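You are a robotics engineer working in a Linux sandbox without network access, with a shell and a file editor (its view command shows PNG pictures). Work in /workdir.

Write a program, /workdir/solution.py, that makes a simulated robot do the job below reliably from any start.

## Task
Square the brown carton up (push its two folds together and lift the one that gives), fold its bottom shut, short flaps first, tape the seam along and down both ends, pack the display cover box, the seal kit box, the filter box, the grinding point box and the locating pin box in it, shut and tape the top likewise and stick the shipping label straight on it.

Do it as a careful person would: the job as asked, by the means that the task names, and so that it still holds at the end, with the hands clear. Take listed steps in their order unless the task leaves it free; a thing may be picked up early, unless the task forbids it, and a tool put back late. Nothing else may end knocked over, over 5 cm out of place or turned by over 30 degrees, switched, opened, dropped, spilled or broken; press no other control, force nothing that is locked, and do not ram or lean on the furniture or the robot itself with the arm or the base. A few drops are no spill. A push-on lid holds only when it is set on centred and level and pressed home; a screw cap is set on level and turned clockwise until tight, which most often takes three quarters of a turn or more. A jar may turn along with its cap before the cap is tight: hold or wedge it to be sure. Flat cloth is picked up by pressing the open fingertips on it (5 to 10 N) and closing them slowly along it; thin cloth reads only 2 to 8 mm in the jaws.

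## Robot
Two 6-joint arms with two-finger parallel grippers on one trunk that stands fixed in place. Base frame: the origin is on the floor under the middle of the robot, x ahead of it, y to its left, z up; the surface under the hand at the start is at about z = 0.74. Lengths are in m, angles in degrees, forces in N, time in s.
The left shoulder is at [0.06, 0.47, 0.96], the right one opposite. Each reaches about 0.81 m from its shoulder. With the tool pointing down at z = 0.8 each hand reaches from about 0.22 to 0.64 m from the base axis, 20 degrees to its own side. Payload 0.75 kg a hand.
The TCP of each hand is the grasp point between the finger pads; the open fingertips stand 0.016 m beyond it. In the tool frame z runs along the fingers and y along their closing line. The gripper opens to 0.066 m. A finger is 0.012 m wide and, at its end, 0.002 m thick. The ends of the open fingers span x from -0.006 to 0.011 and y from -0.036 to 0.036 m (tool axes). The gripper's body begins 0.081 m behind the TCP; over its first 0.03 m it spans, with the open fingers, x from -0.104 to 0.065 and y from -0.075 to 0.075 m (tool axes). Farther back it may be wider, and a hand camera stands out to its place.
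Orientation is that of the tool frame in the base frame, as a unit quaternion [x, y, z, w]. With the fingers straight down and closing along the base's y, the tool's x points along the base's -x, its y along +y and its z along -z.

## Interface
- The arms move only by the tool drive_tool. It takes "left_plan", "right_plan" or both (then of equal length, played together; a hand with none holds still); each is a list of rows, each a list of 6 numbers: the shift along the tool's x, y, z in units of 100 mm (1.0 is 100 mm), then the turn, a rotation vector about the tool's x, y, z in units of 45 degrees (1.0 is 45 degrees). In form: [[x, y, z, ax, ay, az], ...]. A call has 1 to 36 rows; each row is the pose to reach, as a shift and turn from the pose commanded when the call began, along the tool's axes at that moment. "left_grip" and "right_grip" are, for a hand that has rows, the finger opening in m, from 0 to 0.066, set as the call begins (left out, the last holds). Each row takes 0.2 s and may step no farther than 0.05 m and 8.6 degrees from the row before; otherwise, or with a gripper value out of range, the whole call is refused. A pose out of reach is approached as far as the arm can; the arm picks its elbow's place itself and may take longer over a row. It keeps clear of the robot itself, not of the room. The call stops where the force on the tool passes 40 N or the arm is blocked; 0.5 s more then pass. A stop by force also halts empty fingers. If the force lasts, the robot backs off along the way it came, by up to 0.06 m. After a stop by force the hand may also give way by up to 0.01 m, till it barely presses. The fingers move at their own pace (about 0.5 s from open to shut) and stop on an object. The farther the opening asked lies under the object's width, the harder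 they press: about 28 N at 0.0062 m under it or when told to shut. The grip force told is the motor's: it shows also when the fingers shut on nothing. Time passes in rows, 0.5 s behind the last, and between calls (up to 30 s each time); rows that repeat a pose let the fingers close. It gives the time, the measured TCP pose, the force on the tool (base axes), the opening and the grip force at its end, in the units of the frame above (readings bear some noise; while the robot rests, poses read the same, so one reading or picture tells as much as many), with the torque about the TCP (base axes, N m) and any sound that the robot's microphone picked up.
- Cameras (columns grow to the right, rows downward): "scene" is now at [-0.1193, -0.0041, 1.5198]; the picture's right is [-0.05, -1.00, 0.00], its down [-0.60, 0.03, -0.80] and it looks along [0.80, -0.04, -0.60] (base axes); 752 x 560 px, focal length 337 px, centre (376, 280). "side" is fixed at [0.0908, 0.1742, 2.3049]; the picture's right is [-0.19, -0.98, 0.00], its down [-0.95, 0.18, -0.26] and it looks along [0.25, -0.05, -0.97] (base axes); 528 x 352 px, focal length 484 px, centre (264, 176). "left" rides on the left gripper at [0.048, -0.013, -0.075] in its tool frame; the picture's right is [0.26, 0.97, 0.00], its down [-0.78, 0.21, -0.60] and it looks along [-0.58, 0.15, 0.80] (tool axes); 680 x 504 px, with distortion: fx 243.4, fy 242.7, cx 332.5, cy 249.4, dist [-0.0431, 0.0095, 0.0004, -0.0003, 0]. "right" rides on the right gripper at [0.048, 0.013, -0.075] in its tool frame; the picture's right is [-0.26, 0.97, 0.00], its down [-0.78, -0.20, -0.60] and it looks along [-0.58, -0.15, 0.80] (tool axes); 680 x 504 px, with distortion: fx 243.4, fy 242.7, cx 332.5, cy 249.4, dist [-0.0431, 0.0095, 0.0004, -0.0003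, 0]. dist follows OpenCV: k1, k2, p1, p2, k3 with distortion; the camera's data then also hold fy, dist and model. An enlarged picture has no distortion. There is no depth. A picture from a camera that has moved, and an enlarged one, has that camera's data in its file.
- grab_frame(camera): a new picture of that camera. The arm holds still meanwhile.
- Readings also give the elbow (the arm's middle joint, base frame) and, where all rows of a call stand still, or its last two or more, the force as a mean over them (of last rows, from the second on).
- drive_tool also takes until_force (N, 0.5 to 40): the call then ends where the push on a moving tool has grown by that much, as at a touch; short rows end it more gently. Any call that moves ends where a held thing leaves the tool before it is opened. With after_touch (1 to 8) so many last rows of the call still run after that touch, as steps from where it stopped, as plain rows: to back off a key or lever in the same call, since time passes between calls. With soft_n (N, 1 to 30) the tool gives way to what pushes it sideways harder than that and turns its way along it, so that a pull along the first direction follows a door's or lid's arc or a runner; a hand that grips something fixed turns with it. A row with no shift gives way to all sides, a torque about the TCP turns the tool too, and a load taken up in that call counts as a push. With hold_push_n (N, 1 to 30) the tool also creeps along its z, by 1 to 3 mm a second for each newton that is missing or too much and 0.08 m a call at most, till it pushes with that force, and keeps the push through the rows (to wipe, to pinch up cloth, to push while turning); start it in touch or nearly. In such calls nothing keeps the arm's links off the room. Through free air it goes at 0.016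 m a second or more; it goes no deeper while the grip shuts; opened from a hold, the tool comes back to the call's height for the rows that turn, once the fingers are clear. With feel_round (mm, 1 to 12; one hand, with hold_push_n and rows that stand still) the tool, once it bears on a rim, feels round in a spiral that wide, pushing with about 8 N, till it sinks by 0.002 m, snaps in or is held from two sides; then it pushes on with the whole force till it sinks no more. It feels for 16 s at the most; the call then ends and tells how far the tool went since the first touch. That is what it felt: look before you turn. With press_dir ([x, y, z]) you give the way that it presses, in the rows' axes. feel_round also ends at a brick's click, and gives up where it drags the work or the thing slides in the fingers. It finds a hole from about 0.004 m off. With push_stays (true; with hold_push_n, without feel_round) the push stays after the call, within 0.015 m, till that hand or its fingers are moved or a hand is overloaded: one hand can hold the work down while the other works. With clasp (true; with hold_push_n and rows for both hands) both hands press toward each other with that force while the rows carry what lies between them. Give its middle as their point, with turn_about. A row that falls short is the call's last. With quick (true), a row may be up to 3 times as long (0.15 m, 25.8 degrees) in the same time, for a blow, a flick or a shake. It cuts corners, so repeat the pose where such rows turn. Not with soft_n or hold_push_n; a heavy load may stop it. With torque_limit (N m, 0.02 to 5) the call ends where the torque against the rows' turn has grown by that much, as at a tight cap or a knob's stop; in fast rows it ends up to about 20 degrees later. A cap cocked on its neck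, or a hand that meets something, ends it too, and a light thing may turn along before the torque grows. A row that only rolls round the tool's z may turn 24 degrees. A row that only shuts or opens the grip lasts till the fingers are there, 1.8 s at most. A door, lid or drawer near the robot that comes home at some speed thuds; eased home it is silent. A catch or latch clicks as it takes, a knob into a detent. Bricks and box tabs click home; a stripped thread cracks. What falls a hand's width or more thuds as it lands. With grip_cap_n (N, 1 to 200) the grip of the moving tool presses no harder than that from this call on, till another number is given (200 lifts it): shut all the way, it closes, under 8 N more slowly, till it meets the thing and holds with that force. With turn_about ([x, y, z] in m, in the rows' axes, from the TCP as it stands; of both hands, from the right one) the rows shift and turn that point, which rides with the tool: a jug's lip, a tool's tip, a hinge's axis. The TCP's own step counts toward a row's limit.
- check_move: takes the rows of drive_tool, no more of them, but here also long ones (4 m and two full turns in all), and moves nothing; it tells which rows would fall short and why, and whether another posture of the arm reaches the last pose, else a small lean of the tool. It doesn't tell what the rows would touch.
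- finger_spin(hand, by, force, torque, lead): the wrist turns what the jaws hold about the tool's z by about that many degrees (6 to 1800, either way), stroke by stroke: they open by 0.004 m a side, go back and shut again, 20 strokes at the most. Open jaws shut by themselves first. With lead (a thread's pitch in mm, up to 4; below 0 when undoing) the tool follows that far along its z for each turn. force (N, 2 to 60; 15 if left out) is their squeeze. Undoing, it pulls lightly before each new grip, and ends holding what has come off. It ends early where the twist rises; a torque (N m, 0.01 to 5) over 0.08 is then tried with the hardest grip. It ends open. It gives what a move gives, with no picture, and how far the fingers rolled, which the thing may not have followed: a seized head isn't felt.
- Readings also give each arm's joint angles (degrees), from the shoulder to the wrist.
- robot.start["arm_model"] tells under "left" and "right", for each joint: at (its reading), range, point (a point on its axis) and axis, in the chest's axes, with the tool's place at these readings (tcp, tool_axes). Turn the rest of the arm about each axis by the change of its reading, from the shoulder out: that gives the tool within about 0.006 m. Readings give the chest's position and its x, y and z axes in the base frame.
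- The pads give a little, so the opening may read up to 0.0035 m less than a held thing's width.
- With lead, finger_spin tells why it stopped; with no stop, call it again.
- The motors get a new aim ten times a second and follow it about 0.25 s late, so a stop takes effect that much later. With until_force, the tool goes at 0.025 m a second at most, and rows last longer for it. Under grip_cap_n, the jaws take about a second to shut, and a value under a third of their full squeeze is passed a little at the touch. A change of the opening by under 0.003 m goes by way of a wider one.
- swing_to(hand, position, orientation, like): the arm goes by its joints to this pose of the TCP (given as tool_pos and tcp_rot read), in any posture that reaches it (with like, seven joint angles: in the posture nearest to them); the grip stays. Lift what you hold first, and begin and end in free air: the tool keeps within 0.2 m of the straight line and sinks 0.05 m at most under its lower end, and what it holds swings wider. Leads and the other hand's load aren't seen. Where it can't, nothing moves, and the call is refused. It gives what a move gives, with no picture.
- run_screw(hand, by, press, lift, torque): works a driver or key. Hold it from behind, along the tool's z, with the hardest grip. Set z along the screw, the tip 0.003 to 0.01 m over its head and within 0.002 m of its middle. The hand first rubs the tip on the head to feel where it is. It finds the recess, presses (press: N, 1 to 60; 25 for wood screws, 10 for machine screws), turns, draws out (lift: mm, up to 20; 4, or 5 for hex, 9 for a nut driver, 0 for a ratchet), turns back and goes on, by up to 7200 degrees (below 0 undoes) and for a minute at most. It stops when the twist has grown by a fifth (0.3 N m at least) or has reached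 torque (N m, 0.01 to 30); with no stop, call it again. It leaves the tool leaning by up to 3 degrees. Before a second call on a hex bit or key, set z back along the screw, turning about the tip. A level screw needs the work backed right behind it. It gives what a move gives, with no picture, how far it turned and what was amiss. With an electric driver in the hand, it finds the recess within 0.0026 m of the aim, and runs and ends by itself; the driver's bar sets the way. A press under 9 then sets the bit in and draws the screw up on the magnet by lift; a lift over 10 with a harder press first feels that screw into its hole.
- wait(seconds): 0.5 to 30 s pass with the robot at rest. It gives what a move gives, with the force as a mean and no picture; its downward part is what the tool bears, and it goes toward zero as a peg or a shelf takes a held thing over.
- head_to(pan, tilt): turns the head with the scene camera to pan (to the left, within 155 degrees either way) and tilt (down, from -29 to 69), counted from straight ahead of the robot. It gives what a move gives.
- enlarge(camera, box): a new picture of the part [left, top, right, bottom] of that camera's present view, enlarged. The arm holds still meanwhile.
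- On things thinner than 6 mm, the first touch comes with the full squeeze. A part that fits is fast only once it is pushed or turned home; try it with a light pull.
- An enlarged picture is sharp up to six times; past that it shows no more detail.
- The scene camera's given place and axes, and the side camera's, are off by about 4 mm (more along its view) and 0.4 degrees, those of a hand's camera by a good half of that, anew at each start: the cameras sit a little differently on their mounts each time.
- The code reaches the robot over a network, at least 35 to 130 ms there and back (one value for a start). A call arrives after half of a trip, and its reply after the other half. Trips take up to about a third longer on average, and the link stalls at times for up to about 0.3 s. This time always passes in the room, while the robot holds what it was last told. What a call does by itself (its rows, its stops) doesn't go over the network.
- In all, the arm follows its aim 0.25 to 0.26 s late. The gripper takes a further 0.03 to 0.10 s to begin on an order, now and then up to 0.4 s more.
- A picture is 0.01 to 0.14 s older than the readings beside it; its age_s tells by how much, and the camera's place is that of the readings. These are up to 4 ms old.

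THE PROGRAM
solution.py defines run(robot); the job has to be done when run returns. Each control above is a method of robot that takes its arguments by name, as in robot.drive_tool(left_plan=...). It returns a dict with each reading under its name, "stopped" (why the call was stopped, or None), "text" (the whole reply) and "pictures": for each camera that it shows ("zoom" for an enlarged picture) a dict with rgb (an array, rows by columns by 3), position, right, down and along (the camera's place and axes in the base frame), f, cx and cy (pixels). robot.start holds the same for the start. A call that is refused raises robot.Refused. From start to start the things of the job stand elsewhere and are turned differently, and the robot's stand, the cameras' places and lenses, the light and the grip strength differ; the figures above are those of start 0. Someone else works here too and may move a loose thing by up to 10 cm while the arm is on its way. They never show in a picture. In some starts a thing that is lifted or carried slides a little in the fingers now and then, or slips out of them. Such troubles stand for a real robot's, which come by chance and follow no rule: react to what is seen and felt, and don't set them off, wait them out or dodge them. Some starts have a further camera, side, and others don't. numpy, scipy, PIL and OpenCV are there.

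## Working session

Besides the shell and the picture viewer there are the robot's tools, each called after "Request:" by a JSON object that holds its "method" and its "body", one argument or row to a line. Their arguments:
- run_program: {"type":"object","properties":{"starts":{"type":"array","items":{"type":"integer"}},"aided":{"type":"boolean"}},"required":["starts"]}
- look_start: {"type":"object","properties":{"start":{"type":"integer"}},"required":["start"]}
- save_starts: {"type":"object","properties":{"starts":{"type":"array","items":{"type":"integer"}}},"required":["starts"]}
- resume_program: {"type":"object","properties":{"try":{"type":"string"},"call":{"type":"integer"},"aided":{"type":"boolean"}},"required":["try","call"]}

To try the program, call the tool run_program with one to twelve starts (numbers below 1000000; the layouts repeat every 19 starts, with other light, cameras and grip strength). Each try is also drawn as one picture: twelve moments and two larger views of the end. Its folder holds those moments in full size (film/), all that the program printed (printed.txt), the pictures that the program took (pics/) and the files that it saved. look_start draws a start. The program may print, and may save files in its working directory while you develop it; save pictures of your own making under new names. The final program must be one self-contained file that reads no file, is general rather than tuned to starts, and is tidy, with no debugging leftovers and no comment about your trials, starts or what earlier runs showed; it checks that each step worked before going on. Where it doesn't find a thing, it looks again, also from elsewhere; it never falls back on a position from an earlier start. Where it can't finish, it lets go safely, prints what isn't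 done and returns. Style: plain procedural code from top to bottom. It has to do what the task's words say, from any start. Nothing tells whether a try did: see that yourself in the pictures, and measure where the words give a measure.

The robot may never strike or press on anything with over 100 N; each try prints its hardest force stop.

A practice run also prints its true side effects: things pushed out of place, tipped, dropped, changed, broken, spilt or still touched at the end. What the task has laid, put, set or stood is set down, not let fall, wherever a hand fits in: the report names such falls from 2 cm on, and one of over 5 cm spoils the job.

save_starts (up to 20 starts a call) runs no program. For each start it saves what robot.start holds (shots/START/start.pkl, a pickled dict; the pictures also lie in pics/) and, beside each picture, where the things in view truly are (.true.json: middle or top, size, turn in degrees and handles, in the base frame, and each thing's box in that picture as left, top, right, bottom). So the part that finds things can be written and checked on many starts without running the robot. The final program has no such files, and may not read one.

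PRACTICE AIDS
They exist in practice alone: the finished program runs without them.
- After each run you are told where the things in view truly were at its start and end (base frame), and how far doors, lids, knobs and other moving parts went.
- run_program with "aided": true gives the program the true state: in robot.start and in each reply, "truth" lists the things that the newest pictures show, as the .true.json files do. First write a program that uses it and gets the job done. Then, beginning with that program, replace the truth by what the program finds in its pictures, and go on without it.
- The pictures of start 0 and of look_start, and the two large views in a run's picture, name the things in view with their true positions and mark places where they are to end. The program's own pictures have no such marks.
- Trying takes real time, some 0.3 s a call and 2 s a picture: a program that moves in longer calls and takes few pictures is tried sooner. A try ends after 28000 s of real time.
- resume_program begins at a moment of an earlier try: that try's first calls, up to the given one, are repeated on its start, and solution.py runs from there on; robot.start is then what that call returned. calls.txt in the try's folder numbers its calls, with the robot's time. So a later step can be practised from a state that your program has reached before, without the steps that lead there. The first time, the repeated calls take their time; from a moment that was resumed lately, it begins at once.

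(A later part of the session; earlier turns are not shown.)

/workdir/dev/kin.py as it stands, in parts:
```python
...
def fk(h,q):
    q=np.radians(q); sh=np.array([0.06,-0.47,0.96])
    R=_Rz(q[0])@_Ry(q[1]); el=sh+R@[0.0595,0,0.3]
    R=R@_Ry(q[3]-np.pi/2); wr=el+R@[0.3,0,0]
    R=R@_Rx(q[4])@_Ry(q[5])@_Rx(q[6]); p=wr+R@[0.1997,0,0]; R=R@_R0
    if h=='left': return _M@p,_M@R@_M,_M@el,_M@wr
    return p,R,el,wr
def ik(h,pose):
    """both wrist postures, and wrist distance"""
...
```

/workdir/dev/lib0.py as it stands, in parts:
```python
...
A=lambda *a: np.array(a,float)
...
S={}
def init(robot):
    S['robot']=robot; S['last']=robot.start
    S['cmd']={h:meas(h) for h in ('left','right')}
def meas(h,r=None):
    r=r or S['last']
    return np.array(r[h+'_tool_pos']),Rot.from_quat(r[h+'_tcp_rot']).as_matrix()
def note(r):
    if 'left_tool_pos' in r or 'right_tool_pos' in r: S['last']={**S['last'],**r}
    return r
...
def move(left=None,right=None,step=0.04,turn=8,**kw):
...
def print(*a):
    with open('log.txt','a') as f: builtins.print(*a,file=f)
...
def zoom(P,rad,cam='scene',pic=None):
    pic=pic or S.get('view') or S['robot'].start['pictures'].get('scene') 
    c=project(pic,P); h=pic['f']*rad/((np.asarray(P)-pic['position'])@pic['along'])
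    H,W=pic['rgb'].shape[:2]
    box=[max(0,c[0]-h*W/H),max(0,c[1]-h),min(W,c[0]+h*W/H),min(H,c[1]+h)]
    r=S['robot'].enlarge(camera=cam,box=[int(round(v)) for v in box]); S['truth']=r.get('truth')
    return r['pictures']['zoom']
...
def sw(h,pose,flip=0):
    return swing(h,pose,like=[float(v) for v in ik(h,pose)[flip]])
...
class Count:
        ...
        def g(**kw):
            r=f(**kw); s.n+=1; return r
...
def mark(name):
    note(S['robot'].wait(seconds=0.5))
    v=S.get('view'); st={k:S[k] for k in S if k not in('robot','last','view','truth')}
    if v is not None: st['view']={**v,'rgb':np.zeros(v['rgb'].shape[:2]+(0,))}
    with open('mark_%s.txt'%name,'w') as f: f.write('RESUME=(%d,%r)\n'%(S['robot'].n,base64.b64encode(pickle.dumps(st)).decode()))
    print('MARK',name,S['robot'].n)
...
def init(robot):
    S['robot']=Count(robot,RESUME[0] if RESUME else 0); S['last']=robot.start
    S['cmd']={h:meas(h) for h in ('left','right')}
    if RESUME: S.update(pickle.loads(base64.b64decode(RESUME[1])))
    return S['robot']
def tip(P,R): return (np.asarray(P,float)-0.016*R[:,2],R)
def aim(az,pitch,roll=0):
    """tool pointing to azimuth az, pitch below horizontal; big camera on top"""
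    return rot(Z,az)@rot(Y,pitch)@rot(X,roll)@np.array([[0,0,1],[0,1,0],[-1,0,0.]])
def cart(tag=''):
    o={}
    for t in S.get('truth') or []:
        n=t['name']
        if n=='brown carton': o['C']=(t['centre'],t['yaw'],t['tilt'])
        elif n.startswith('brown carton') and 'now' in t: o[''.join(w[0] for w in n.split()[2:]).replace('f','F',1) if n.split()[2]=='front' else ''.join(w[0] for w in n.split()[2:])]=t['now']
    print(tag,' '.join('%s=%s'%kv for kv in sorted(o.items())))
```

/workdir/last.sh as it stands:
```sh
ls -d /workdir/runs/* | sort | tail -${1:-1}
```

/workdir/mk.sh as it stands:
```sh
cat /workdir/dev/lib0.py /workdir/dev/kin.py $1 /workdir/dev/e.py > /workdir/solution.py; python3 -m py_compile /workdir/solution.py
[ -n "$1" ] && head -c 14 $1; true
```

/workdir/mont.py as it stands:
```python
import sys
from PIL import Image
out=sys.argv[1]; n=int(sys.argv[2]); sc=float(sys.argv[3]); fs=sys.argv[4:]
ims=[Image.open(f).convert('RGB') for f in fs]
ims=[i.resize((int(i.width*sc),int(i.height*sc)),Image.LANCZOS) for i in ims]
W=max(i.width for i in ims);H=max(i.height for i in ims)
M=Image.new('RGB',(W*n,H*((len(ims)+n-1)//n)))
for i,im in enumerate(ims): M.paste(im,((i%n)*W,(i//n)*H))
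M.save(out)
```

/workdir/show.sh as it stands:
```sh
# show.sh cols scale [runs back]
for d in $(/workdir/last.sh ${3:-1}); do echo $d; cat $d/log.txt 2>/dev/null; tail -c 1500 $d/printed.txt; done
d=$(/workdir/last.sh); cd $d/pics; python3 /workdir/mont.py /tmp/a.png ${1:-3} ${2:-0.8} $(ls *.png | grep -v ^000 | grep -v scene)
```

View /tmp/a.png

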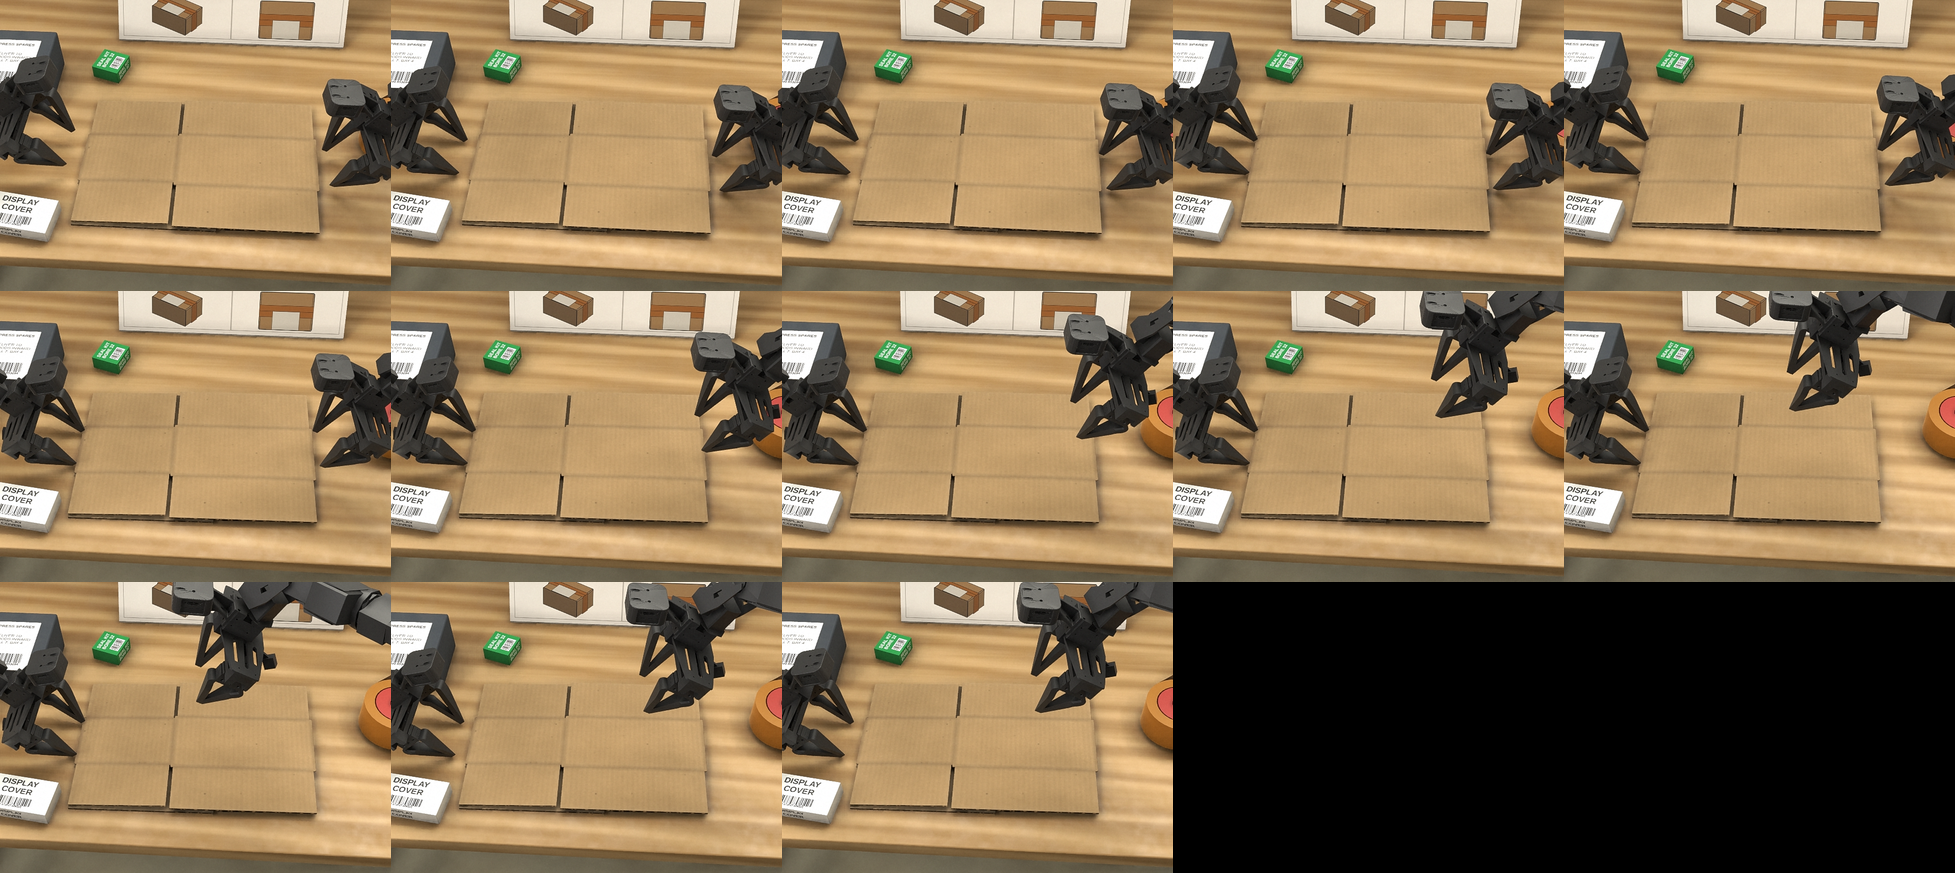

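```bash
cd /workdir
cp runs/010_start2/mark_a.txt /tmp/ma.txt
cat >> dev/lib0.py <<'EOF'
def both(dl,dr,**kw): return move(left=(S['cmd']['left'][0]+dl,S['cmd']['left'][1]),right=(S['cmd']['right'][0]+dr,S['cmd']['right'][1]),**kw)
def brief(tag=''):
    print(tag,*['%s %s e%s F%s'%(h[0],meas(h)[0].round(3),((meas(h)[0]-S['cmd'][h][0])*1000).round(),np.round(S['last'][h+'_force'])) for h in('left','right')])
EOF
cat > dev/e.py <<'EOF'
def run(robot):
    robot=init(robot)
    C=A(0.465,0.05,0.8)
    for i in range(3):
        both(-0.004*Y,0.004*Y,step=0.008); brief('in')
    zoom(C,0.22); cart()
    a0=0
    for a in (5,10,20,35,50,70,90,105):
        f=lambda a:A(0,-0.15*np.cos(np.radians(a)),0.15*np.sin(np.radians(a)))
        both(0*Y,f(a)-f(a0),step=0.01); a0=a; brief(a); zoom(C,0.22); cart()
    mark('b')
    both(0.03*Y+0.0*Z,-0.08*Y,step=0.01); zoom(C,0.22); cart()
EOF
./mk.sh /tmp/ma.txt
```

```text
RESUME=(15,'gA
```

Request:
{"method": "resume_program", "body": {
  "try": "010_start2",
  "call": 15,
  "aided": true
}}

```text
start 2: the program ran to its end; ended at 31 s after 23 calls; force stops 1, the hardest at 40 N; side effects: pk label is still touched; picture: runs/011_start2/film.png
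truly, at the start (base frame, m): brown carton middle [0.465, 0.125, 0.742], turned -90.0 degrees; display cover box middle [0.344, 0.31, 0.752], turned -98.0 degrees; brown carton inside top [0.42, 0.125, 0.818], turned -90.0 degrees; seal kit box middle [0.67, 0.221, 0.752], turned -18.0 degrees; filter box middle [0.489, 0.428, 0.758], turned -147.0 degrees; grinding point box middle [0.357, 0.568, 0.751], turned 152.0 degrees; locating pin box middle [0.484, -0.443, 0.754], turned -180.0 degrees; shipping label middle [0.6, 0.37, 0.815], turned -90.0 degrees; brown carton back bottom flap middle [0.376, -0.025, 0.751], turned to 0.0 degrees (shut 90.0, open 0.0); brown carton back wall middle [0.465, -0.025, 0.751], turned to 178.0 degrees (shut 90.0, open 0.0); brown carton front bottom flap middle [0.376, 0.125, 0.742], turned to 0.0 degrees (shut 90.0, open 0.0); brown carton left bottom flap middle [0.38, 0.16, 0.748], turned to 0.0 degrees (shut 90.0, open 0.0); brown carton left wall middle [0.465, 0.16, 0.748], turned to 2.0 degrees (shut 90.0, open 0.0); brown carton back top flap middle [0.554, -0.025, 0.751], turned to 0.0 degrees (shut 90.0, open 0.0); label feeder middle [0.626, 0.37, 0.777], turned -90.0 degrees; brown carton front top flap middle [0.554, 0.125, 0.742], turned to 0.0 degrees (shut 90.0, open 0.0)
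truly, at the end (base frame, m): brown carton middle [0.509, 0.14, 0.742], turned -72.0 degrees; display cover box middle [0.344, 0.31, 0.752], turned -98.0 degrees; brown carton inside top [0.467, 0.127, 0.819], turned -72.0 degrees; seal kit box middle [0.67, 0.221, 0.752], turned -18.0 degrees; filter box middle [0.489, 0.428, 0.758], turned -147.0 degrees; grinding point box middle [0.357, 0.568, 0.751], turned 152.0 degrees; locating pin box middle [0.484, -0.443, 0.754], turned -180.0 degrees; shipping label middle [0.6, 0.37, 0.815], turned -90.0 degrees; brown carton left wall middle [0.499, 0.174, 0.748], turned to 2.0 degrees (shut 90.0, open 0.0); brown carton left top flap middle [0.58, 0.199, 0.748], turned to 0.1 degrees (shut 90.0, open 0.0); brown carton left bottom flap middle [0.418, 0.148, 0.748], turned to 0.2 degrees (shut 90.0, open 0.0); brown carton front top flap middle [0.594, 0.167, 0.742], turned to -0.0 degrees (shut 90.0, open 0.0); brown carton front bottom flap middle [0.425, 0.113, 0.742], turned to -0.0 degrees (shut 90.0, open 0.0); red tape gun middle [0.489, -0.276, 0.769], turned 10.0 degrees; label feeder middle [0.626, 0.37, 0.777], turned -90.0 degrees; brown carton right wall middle [0.566, -0.036, 0.744], turned to 2.0 degrees (shut 90.0, open 0.0)
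truly, parts that move: brown carton back bottom flap turns from 90 (shut) to 0 (open) degrees: 0 at the start, 0 to 0 on the way, 0 at the end; brown carton back wall turns from 90 (shut) to 0 (open) degrees: 178 at the start, 177.9 to 178 on the way, 177.9 at the end; brown carton front bottom flap turns from 90 (shut) to 0 (open) degrees: 0 at the start, 0 to 0 on the way, -0 at the end; brown carton left bottom flap turns from 90 (shut) to 0 (open) degrees: 0 at the start, 0 to 0.2 on the way, 0.2 at the end; brown carton left wall turns from 90 (shut) to 0 (open) degrees: 2 at the start, 2 to 2.1 on the way, 2 at the end; brown carton back top flap turns from 90 (shut) to 0 (open) degrees: 0 at the start, 0 to 0 on the way, 0 at the end; brown carton front top flap turns from 90 (shut) to 0 (open) degrees: 0 at the start, 0 to 0 on the way, -0 at the end; brown carton left top flap turns from 90 (shut) to 0 (open) degrees: 0 at the start, 0 to 0.1 on the way, 0.1 at the end
```

```bash
cd /workdir; ./show.sh 5 0.5; tail -1 $(./last.sh)/calls.txt
```

```text
/workdir/runs/011_start2
in l [0.462 0.247 0.759] e[1. 6. 1.] F[-5.  3.  3.] r [ 0.465 -0.147  0.766] e[ 3. -6.  1.] F[-4. -5.  2.]
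in l [0.463 0.247 0.759] e[ 2. 10.  2.] F[-5.  4.  5.] r [ 0.467 -0.146  0.765] e[  5. -10.   1.] F[-5. -5.  2.]
in l [0.464 0.246 0.759] e[ 4. 13.  2.] F[-6.  7.  5.] r [ 0.468 -0.146  0.764] e[  6. -13.   0.] F[-6. -9.  5.]
 C=([0.466, 0.131, 0.742], -89.0, 0) Ftf=0.0 bbf=0.0 bw=178.0 lbf=0.0 ltf=0.0 lw=2.0 rbf=-0.0
5 l [0.465 0.246 0.759] e[ 4. 13.  2.] F[-5.  7.  6.] r [ 0.467 -0.146  0.765] e[  5. -14. -12.] F[ 3. -2. -5.]
 C=([0.467, 0.131, 0.742], -88.0, 0) Ftf=0.0 bbf=0.0 bw=178.0 lbf=0.0 ltf=0.0 lw=2.0 rbf=-0.0
10 l [0.465 0.246 0.76 ] e[ 5. 13.  2.] F[-6.  6.  6.] r [ 0.467 -0.146  0.778] e[  5. -15. -13.] F[ 2. -3. -5.]
 C=([0.467, 0.131, 0.745], -88.0, 2) Ftf=0.0 bbf=0.0 bw=178.0 lbf=0.0 ltf=0.0 lw=2.0 rbf=-0.0
20 l [0.466 0.246 0.759] e[ 5. 13.  2.] F[-6.  7.  6.] r [ 0.468 -0.143  0.801] e[  6. -20. -15.] F[ 0. -4. -4.]
 C=([0.468, 0.131, 0.752], -88.0, 6) Ftf=0.0 bbf=0.0 bw=178.0 lbf=0.0 ltf=0.0 lw=2.0 rbf=-0.0
35 l [0.466 0.246 0.759] e[ 6. 13.  2.] F[-5.  8.  5.] r [ 0.477 -0.136  0.836] e[ 15. -30. -15.] F[ -0. -10.  -2.]
 C=([0.469, 0.132, 0.763], -88.0, 11) Fbf=0.0 Ftf=0.0 bbf=0.0 bw=178.0 lbf=0.0 ltf=0.0 lw=2.0 rbf=-0.0
50 l [0.47  0.254 0.759] e[10. 21.  1.] F[-4. 11.  6.] r [ 0.486 -0.121  0.863] e[ 24. -42. -16.] F[ -1. -16.   0.]
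 C=([0.475, 0.142, 0.771], -87.0, 15) Fbf=0.0 Ftf=0.0 bbf=0.0 bw=178.0 lbf=0.0 ltf=0.0 lw=2.0 rbf=-0.0
STOP stopped in row 6 (right hand): the arm was blocked (hand on something outside); the commanded pose is now the measured one
70 l [0.474 0.26  0.759] e[0. 0. 0.] F[-3.  2.  3.] r [ 0.513 -0.106  0.904] e[0. 0. 0.] F[5. 2. 0.]
 C=([0.486, 0.15, 0.782], -83.0, 22) Ftf=0.0 bw=178.0 lbf=0.0 ltf=0.0 lw=2.0 rbf=-0.0 rtf=-0.0 rw=2.0
90 l [0.474 0.261 0.759] e[-0.  1. -0.] F[-1.  2.  5.] r [ 0.546 -0.101  0.923] e[ 33. -46.   9.] F[ -8. -23.   7.]
 C=([0.498, 0.151, 0.788], -77.0, 25) Fbf=0.0 Ftf=0.0 bbf=0.0 bw=178.0 lbf=0.0 ltf=0.0 lw=2.1 rbf=-0.0
STOP stopped in row 4 (right hand): the arm was blocked (hand on something outside); the commanded pose is now the measured one
105 l [0.474 0.262 0.76 ] e[0. 0. 0.] F[-1.  2.  2.] r [ 0.576 -0.106  0.912] e[0. 0. 0.] F[11.  5.  0.]
 C=([0.507, 0.15, 0.784], -72.0, 23) Fbf=0.0 Ftf=0.0 bbf=0.0 bw=177.9 lbf=0.0 ltf=0.0 lw=2.1 rbf=-0.0
MARK b 36
 C=([0.509, 0.14, 0.742], -72.0, 0) Fbf=-0.0 Ftf=-0.0 lbf=0.2 ltf=0.1 lw=2.0 rbf=-0.1
38 30.5 s enlarge
```

View /tmp/a.png

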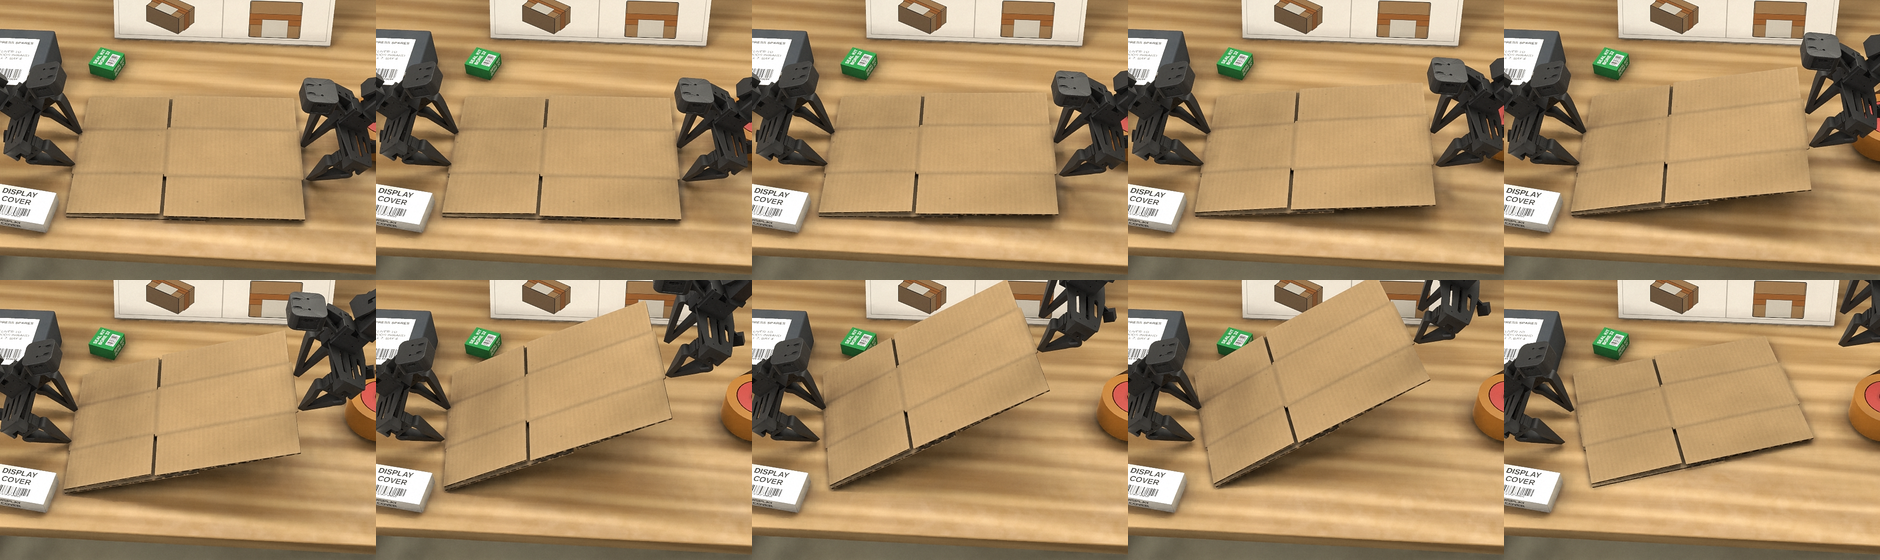

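```bash
cd /workdir; cat >> dev/lib0.py <<'EOF'
import json
_move=move
def move(*a,**kw):
    r=_move(*a,**kw)
    if not r['stopped'] and 'hold_push_n' not in kw:
        with open('arm.jsonl','a') as f:
            for h in ('left','right'):
                if kw.get(h) is not None or (a and h=='left' and a[0] is not None) or (len(a)>1 and h=='right' and a[1] is not None):
                    f.write(json.dumps([h,S['cmd'][h][0].tolist(),S['cmd'][h][1].tolist(),r[h+'_joint angles'],r[h+'_force'],r[h+'_ft_torque'],r[h+'_tool_pos'],r[h+'_tcp_rot']])+'\n')
    return r
EOF
cat > dev/e.py <<'EOF'
def run(robot):
    robot=init(robot)
    C=A(0.465,0.05,0.8)
    for i in range(12):
        r=both(-0.008*Y-0.005*X,0.008*Y-0.006*X,step=0.008); brief('in'); 
        if i%3==2 or r['stopped']: zoom(C,0.22); cart()
        if r['stopped']: break
    r=robot.drive_tool(left_plan=[[0]*6]*20,right_plan=[[0]*6]*20,clasp=True,hold_push_n=30); note(r); print(r['stopped'],[k for k in r if len(k)>25]); brief(); zoom(C,0.22); cart()
    r=robot.drive_tool(left_plan=[[0]*6]*20,right_plan=[[0]*6]*20,clasp=True,hold_push_n=30); note(r); print(r['stopped'],[k for k in r if len(k)>25]); brief(); zoom(C,0.22); cart()
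EOF
./mk.sh /tmp/ma.txt
```

```text
RESUME=(15,'gA
```

Request:
{"method": "resume_program", "body": {
  "try": "010_start2",
  "call": 15,
  "aided": true
}}

```text
start 2: the program ran to its end; ended at 25 s after 14 calls; force stops 2, the hardest at 40 N; side effects: pk carton left is still touched; pk carton right bottom is still touched; picture: runs/012_start2/film.png
truly, at the start (base frame, m): brown carton middle [0.465, 0.125, 0.742], turned -90.0 degrees; display cover box middle [0.344, 0.31, 0.752], turned -98.0 degrees; brown carton inside top [0.42, 0.125, 0.818], turned -90.0 degrees; seal kit box middle [0.67, 0.221, 0.752], turned -18.0 degrees; filter box middle [0.489, 0.428, 0.758], turned -147.0 degrees; grinding point box middle [0.357, 0.568, 0.751], turned 152.0 degrees; locating pin box middle [0.484, -0.443, 0.754], turned -180.0 degrees; shipping label middle [0.6, 0.37, 0.815], turned -90.0 degrees; brown carton back bottom flap middle [0.376, -0.025, 0.751], turned to 0.0 degrees (shut 90.0, open 0.0); brown carton back wall middle [0.465, -0.025, 0.751], turned to 178.0 degrees (shut 90.0, open 0.0); brown carton front bottom flap middle [0.376, 0.125, 0.742], turned to 0.0 degrees (shut 90.0, open 0.0); brown carton left bottom flap middle [0.38, 0.16, 0.748], turned to 0.0 degrees (shut 90.0, open 0.0); brown carton left wall middle [0.465, 0.16, 0.748], turned to 2.0 degrees (shut 90.0, open 0.0); brown carton back top flap middle [0.554, -0.025, 0.751], turned to 0.0 degrees (shut 90.0, open 0.0); label feeder middle [0.626, 0.37, 0.777], turned -90.0 degrees; brown carton front top flap middle [0.554, 0.125, 0.742], turned to 0.0 degrees (shut 90.0, open 0.0)
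truly, at the end (base frame, m): brown carton middle [0.51, 0.133, 0.743], turned -87.0 degrees; display cover box middle [0.344, 0.31, 0.752], turned -98.0 degrees; brown carton inside top [0.465, 0.131, 0.819], turned -87.0 degrees; seal kit box middle [0.67, 0.221, 0.752], turned -18.0 degrees; filter box middle [0.489, 0.428, 0.758], turned -147.0 degrees; grinding point box middle [0.357, 0.568, 0.751], turned 152.0 degrees; locating pin box middle [0.484, -0.443, 0.754], turned -180.0 degrees; shipping label middle [0.6, 0.37, 0.815], turned -90.0 degrees; brown carton left wall middle [0.508, 0.168, 0.749], turned to 2.0 degrees (shut 90.0, open 0.0); brown carton right wall middle [0.52, -0.052, 0.747], turned to 2.0 degrees (shut 90.0, open 0.0); brown carton right bottom flap middle [0.435, -0.057, 0.747], turned to 1.0 degrees (shut 90.0, open 0.0); brown carton left top flap middle [0.593, 0.172, 0.749], turned to 0.0 degrees (shut 90.0, open 0.0); brown carton left bottom flap middle [0.423, 0.163, 0.749], turned to 0.0 degrees (shut 90.0, open 0.0); brown carton back wall middle [0.518, -0.017, 0.753], turned to 178.0 degrees (shut 90.0, open 0.0); red tape gun middle [0.489, -0.276, 0.769], turned 10.0 degrees; brown carton back bottom flap middle [0.429, -0.022, 0.753], turned to -0.8 degrees (shut 90.0, open 0.0)
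truly, parts that move: brown carton back bottom flap turns from 90 (shut) to 0 (open) degrees: 0 at the start, -0.8 to 0 on the way, -0.8 at the end; brown carton back wall turns from 90 (shut) to 0 (open) degrees: 178 at the start, 178 to 178 on the way, 178 at the end; brown carton front bottom flap turns from 90 (shut) to 0 (open) degrees: 0 at the start, 0 to 0 on the way, 0 at the end; brown carton left bottom flap turns from 90 (shut) to 0 (open) degrees: 0 at the start, 0 to 0 on the way, 0 at the end; brown carton left wall turns from 90 (shut) to 0 (open) degrees: 2 at the start, 2 to 2 on the way, 2 at the end; brown carton back top flap turns from 90 (shut) to 0 (open) degrees: 0 at the start, 0 to 0 on the way, 0 at the end; brown carton front top flap turns from 90 (shut) to 0 (open) degrees: 0 at the start, 0 to 0 on the way, 0 at the end; brown carton right wall turns from 90 (shut) to 0 (open) degrees: 2 at the start, 2 to 2 on the way, 2 at the end
```

```bash
cd /workdir; ./show.sh 3 0.55; tail -1 $(./last.sh)/calls.txt
```

```text
/workdir/runs/012_start2
in l [0.463 0.247 0.759] e[7. 9. 1.] F[2. 4. 4.] r [ 0.465 -0.147  0.766] e[  9. -10.   2.] F[ 0. -3.  2.]
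in l [0.463 0.246 0.759] e[12. 17.  1.] F[4. 6. 5.] r [ 0.466 -0.147  0.765] e[ 17. -18.   1.] F[ 3. -5.  1.]
in l [0.462 0.244 0.759] e[17. 23.  1.] F[4. 9. 5.] r [ 0.466 -0.148  0.765] e[ 23. -27.   0.] F[  5. -10.   6.]
 C=([0.469, 0.129, 0.742], -86.0, 0) bbf=0.0 bw=178.0 lbf=0.0 ltf=0.0 lw=2.0 rbf=-0.0 rw=2.0
in l [0.462 0.242 0.759] e[22. 29.  1.] F[ 4. 12.  7.] r [ 0.467 -0.148  0.764] e[ 30. -35.   0.] F[  4. -14.   8.]
in l [0.462 0.243 0.759] e[27. 38.  2.] F[ 4. 18.  9.] r [ 0.469 -0.148  0.765] e[ 38. -43.   0.] F[  6. -15.   7.]
in l [0.462 0.243 0.759] e[32. 46.  2.] F[ 4. 22. 10.] r [ 0.47  -0.147  0.765] e[ 44. -51.   1.] F[  4. -22.  11.]
 C=([0.471, 0.128, 0.742], -85.0, 0) bbf=-0.8 bw=178.0 lbf=0.0 ltf=0.0 lw=2.0 rbf=1.1 rw=2.0
STOP stopped in row 2 (right hand): the arm was blocked (hand on something outside); the commanded pose is now the measured one
in l [0.462 0.243 0.76 ] e[0. 0. 0.] F[-2.  0.  2.] r [ 0.47  -0.147  0.765] e[0. 0. 0.] F[-2. -0.  2.]
 C=([0.471, 0.128, 0.742], -85.0, 0) bbf=-0.8 bw=178.0 lbf=0.0 ltf=0.0 lw=2.0 rbf=1.1 rw=2.0
stopped in row 8 (right hand): the force on the tool passed its limit at 40 N (the readings are from after the stop); the commanded pose is now the measured one ["left joints allow a turn about the tool's z of", "right joints allow a turn about the tool's z of", 'stopped in row 8 (right hand)']
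 l [0.481 0.245 0.762] e[19.  2.  2.] F[1. 1. 3.] r [ 0.484 -0.145  0.765] e[14.  2. -0.] F[4. 0. 3.]
 C=([0.489, 0.13, 0.743], -86.0, 0) bbf=-0.8 bw=178.0 lbf=0.0 ltf=0.0 lw=2.0 rbf=1.1 rw=2.0
stopped in row 9 (right hand): the force on the tool passed its limit at 40 N (the readings are from after the stop); the commanded pose is now the measured one ["left joints allow a turn about the tool's z of", "right joints allow a turn about the tool's z of", 'stopped in row 9 (right hand)']
 l [0.502 0.249 0.763] e[40.  6.  3.] F[ 3. -0. -0.] r [ 0.5   -0.143  0.765] e[30.  5. -0.] F[5. 2. 2.]
 C=([0.51, 0.133, 0.743], -87.0, 0) bbf=-0.8 bw=178.0 lbf=0.0 ltf=0.0 lw=2.0 rbf=1.0 rw=2.0
29 25.0 s enlarge
```

View /tmp/a.png

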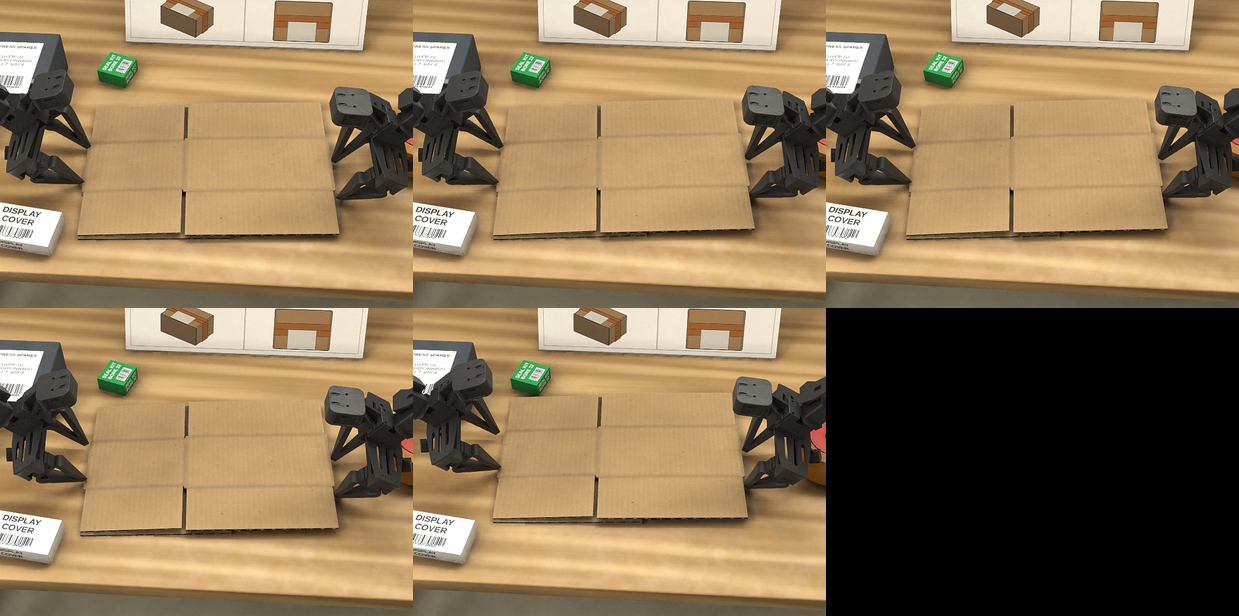

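```bash
cd /workdir; cat >> dev/kin.py <<'EOF'
def jac(h,q):
    q=np.array(q,float); p,R,_,_=fk(h,q); J=[]
    for i in (0,1,3,4,5,6):
        d=q.copy(); d[i]+=1e-3; p2,R2,_,_=fk(h,d)
        J.append(np.r_[p2-p,Rot.from_matrix(R2@R.T).as_rotvec()]/np.radians(1e-3))
    return np.array(J).T
def near(h,pose,q):
    a,b,_=ik(h,pose); q=np.asarray(q,float)
    return a if abs((a[4]-q[4]+180)%360-180)<90 else b
EOF
cat > dev/e.py <<'EOF'
def run(robot):
    robot=init(robot)
    rng=np.random.default_rng(1)
    sw('right',tip([0.35,-0.3,0.95],aim(40,75))); sw('left',tip([0.35,0.3,0.95],aim(-40,75)))
    for i in range(40):
        tg={}
        for h,s in (('left',1),('right',-1)):
            while True:
                P=A(rng.uniform(0.28,0.55),s*rng.uniform(0.12,0.4),rng.uniform(0.88,1.05)); R=aim(-s*rng.uniform(0,100),rng.uniform(45,95),rng.uniform(-40,40))
                q,_,d=ik(h,tip(P,R))
                if d<0.57 and 30<q[5]<110 and abs(q[4])<80 and abs(q[6])<140: break
            tg[h]=tip(P,R)
        move(**tg)
        d=rng.normal(size=3)*0.012; both(d,d)
        if i%4==0: move(left=[S['cmd']['left']]*5,right=[S['cmd']['right']]*5)
EOF
./mk.sh
```

```text
(no output)
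```

Request:
{"method": "run_program", "body": {
  "starts": [9]
}}

```text
start 9: the program ran to its end; ended at 151 s after 92 calls; force stops 0; side effects: none; picture: runs/013_start9/film.png
truly, at the start (base frame, m): brown carton middle [0.365, 0.125, 0.742], turned -90.0 degrees; display cover box middle [0.272, 0.505, 0.752], turned -140.0 degrees; brown carton inside top [0.32, 0.125, 0.818], turned -90.0 degrees; seal kit box middle [0.482, 0.479, 0.752], turned 111.0 degrees; filter box middle [0.377, 0.296, 0.758], turned -62.0 degrees; grinding point box middle [0.383, 0.47, 0.751], turned 166.0 degrees; locating pin box middle [0.348, -0.465, 0.754], turned 28.0 degrees; shipping label middle [0.5, 0.37, 0.815], turned -90.0 degrees; brown carton back bottom flap middle [0.276, -0.025, 0.751], turned to 0.0 degrees (shut 90.0, open 0.0); brown carton back wall middle [0.365, -0.025, 0.751], turned to 178.0 degrees (shut 90.0, open 0.0); brown carton front bottom flap middle [0.276, 0.125, 0.742], turned to 0.0 degrees (shut 90.0, open 0.0); label feeder middle [0.526, 0.37, 0.777], turned -90.0 degrees; brown carton left bottom flap middle [0.28, 0.16, 0.748], turned to 0.0 degrees (shut 90.0, open 0.0); brown carton back top flap middle [0.454, -0.025, 0.751], turned to 0.0 degrees (shut 90.0, open 0.0); brown carton left wall middle [0.365, 0.16, 0.748], turned to 2.0 degrees (shut 90.0, open 0.0); brown carton front top flap middle [0.454, 0.125, 0.742], turned to 0.0 degrees (shut 90.0, open 0.0)
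truly, at the end (base frame, m): brown carton middle [0.365, 0.125, 0.742], turned -90.0 degrees; display cover box middle [0.272, 0.505, 0.752], turned -140.0 degrees; brown carton inside top [0.32, 0.125, 0.818], turned -90.0 degrees; seal kit box middle [0.482, 0.479, 0.752], turned 111.0 degrees; filter box middle [0.377, 0.296, 0.758], turned -62.0 degrees; grinding point box middle [0.383, 0.47, 0.751], turned 166.0 degrees; locating pin box middle [0.348, -0.465, 0.754], turned 28.0 degrees; shipping label middle [0.5, 0.37, 0.815], turned -90.0 degrees; red tape gun middle [0.389, -0.276, 0.769], turned 10.0 degrees; brown carton left wall middle [0.365, 0.16, 0.748], turned to 2.0 degrees (shut 90.0, open 0.0); brown carton left bottom flap middle [0.28, 0.16, 0.748], turned to 0.0 degrees (shut 90.0, open 0.0); brown carton left top flap middle [0.45, 0.16, 0.748], turned to 0.0 degrees (shut 90.0, open 0.0); brown carton front bottom flap middle [0.276, 0.125, 0.742], turned to 0.0 degrees (shut 90.0, open 0.0); brown carton front top flap middle [0.454, 0.125, 0.742], turned to 0.0 degrees (shut 90.0, open 0.0); brown carton right top flap middle [0.45, -0.06, 0.744], turned to -0.0 degrees (shut 90.0, open 0.0); brown carton right wall middle [0.365, -0.06, 0.744], turned to 2.0 degrees (shut 90.0, open 0.0)
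truly, parts that move: brown carton back bottom flap turns from 90 (shut) to 0 (open) degrees: 0 at the start, 0 to 0 on the way, 0 at the end; brown carton back wall turns from 90 (shut) to 0 (open) degrees: 178 at the start, 178 to 178 on the way, 178 at the end; brown carton front bottom flap turns from 90 (shut) to 0 (open) degrees: 0 at the start, 0 to 0 on the way, 0 at the end; brown carton left bottom flap turns from 90 (shut) to 0 (open) degrees: 0 at the start, 0 to 0 on the way, 0 at the end; brown carton back top flap turns from 90 (shut) to 0 (open) degrees: 0 at the start, 0 to 0 on the way, 0 at the end; brown carton left wall turns from 90 (shut) to 0 (open) degrees: 2 at the start, 2 to 2 on the way, 2 at the end; brown carton front top flap turns from 90 (shut) to 0 (open) degrees: 0 at the start, 0 to 0 on the way, 0 at the end; brown carton left top flap turns from 90 (shut) to 0 (open) degrees: 0 at the start, 0 to 0 on the way, 0 at the end
```

```bash
cd /workdir; cat > dev/fitk.py <<'EOF'
import sys,json,builtins
exec(open('/workdir/dev/lib0.py').read()); exec(open('/workdir/dev/kin.py').read()); print=builtins.print
rows=[json.loads(l) for f in sys.argv[1:] for l in open(f)]
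def grav(h,q):
    q=np.array(q,float); G=[]
    def U(q):
        p,R,el,wr=fk(h,q); return np.array([el[2],wr[2],p[2],R[2,0]*0.1])
    for i in (0,1,3,4,5,6):
        d=q.copy(); d[i]+=1e-3; G.append((U(d)-U(q))/np.radians(1e-3))
    return np.array(G)
DQ=[];T=[];G=[]
for h,p,R,q,F,M,pm,qm in rows:
    q=near(h,(np.array(pm),Rot.from_quat(qm).as_matrix()),q)
    qc=near(h,(np.array(p),np.array(R)),q); dq=np.radians(np.delete((qc-q+180)%360-180,2))
    DQ.append(dq); T.append(-jac(h,q).T@np.r_[F,M]); G.append(grav(h,q))
DQ,T,G=map(np.array,(DQ,T,G))
for j in range(6):
    Am=np.column_stack([T[:,j],G[:,j,:]]); x,*_=np.linalg.lstsq(Am,DQ[:,j],rcond=1e-6)
    print(j,'Kp',round(1/x[0],1),'g(deg/m)',np.degrees(x[1:]).round(2),'res deg',np.degrees(np.std(Am@x-DQ[:,j])).round(2),'tau pct',np.percentile(T[:,j],[10,30,50,70,90]).round(2),'dq',np.degrees(np.percentile(DQ[:,j],[10,50,90])).round(2))
EOF
python3 dev/fitk.py $(./last.sh)/arm.jsonl;python3 dev/fitk.py runs/012*/arm.jsonl $(./last.sh)/arm.jsonl; cat $(./last.sh)/log.txt
```

```text
0 Kp 243.2 g(deg/m) [0. 0. 0. 0.] res deg 0.32 tau pct [-0.58 -0.22 -0.04  0.2   0.5 ] dq [-0.39  0.01  0.46]
1 Kp -36827.9 g(deg/m) [-4.5   5.77 -2.67 -1.67] res deg 0.54 tau pct [-1.11 -0.57 -0.23  0.03  0.71] dq [-1.44 -0.65 -0.09]
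2 Kp 210.2 g(deg/m) [-0.    0.82  0.81  0.11] res deg 0.32 tau pct [-2.54 -2.06 -0.85  1.42  2.08] dq [-1.39 -0.51  0.17]
3 Kp -636.2 g(deg/m) [0.   0.   3.85 0.35] res deg 0.26 tau pct [-0.19 -0.08  0.02  0.14  0.27] dq [-0.32  0.12  0.44]
4 Kp -1119.6 g(deg/m) [-0.    0.    1.74 -0.54] res deg 0.32 tau pct [-1.51 -1.15 -0.02  0.91  1.32] dq [-0.48 -0.07  0.38]
5 Kp 11.6 g(deg/m) [ 0.    0.    0.   -2.24] res deg 0.36 tau pct [-0.08 -0.05  0.01  0.05  0.07] dq [-0.55 -0.04  0.61]
0 Kp 83.0 g(deg/m) [0. 0. 0. 0.] res deg 0.37 tau pct [-0.57 -0.2  -0.01  0.25  0.67] dq [-0.38  0.07  0.55]
1 Kp 1029.5 g(deg/m) [-5.1   6.28 -3.06 -1.76] res deg 0.52 tau pct [-1.09 -0.53 -0.18  0.12  0.99] dq [-1.43 -0.55 -0.01]
2 Kp 203.6 g(deg/m) [ 0.    0.9   0.6  -0.37] res deg 0.33 tau pct [-2.51 -2.02  0.04  1.4   2.06] dq [-1.35 -0.44  0.25]
3 Kp 119.2 g(deg/m) [-0.    0.    4.14  0.31] res deg 0.31 tau pct [-0.19 -0.07  0.04  0.16  0.35] dq [-0.31  0.14  0.59]
4 Kp -1411.9 g(deg/m) [-0.    0.    1.89 -0.51] res deg 0.32 tau pct [-1.47 -1.11  0.07  0.91  1.34] dq [-0.47 -0.06  0.4 ]
5 Kp 15.0 g(deg/m) [ 0.    0.    0.   -1.57] res deg 0.39 tau pct [-0.08 -0.04  0.02  0.05  0.08] dq [-0.54 -0.04  0.61]
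cat: /workdir/runs/013_start9/log.txt: No such file or directory
```

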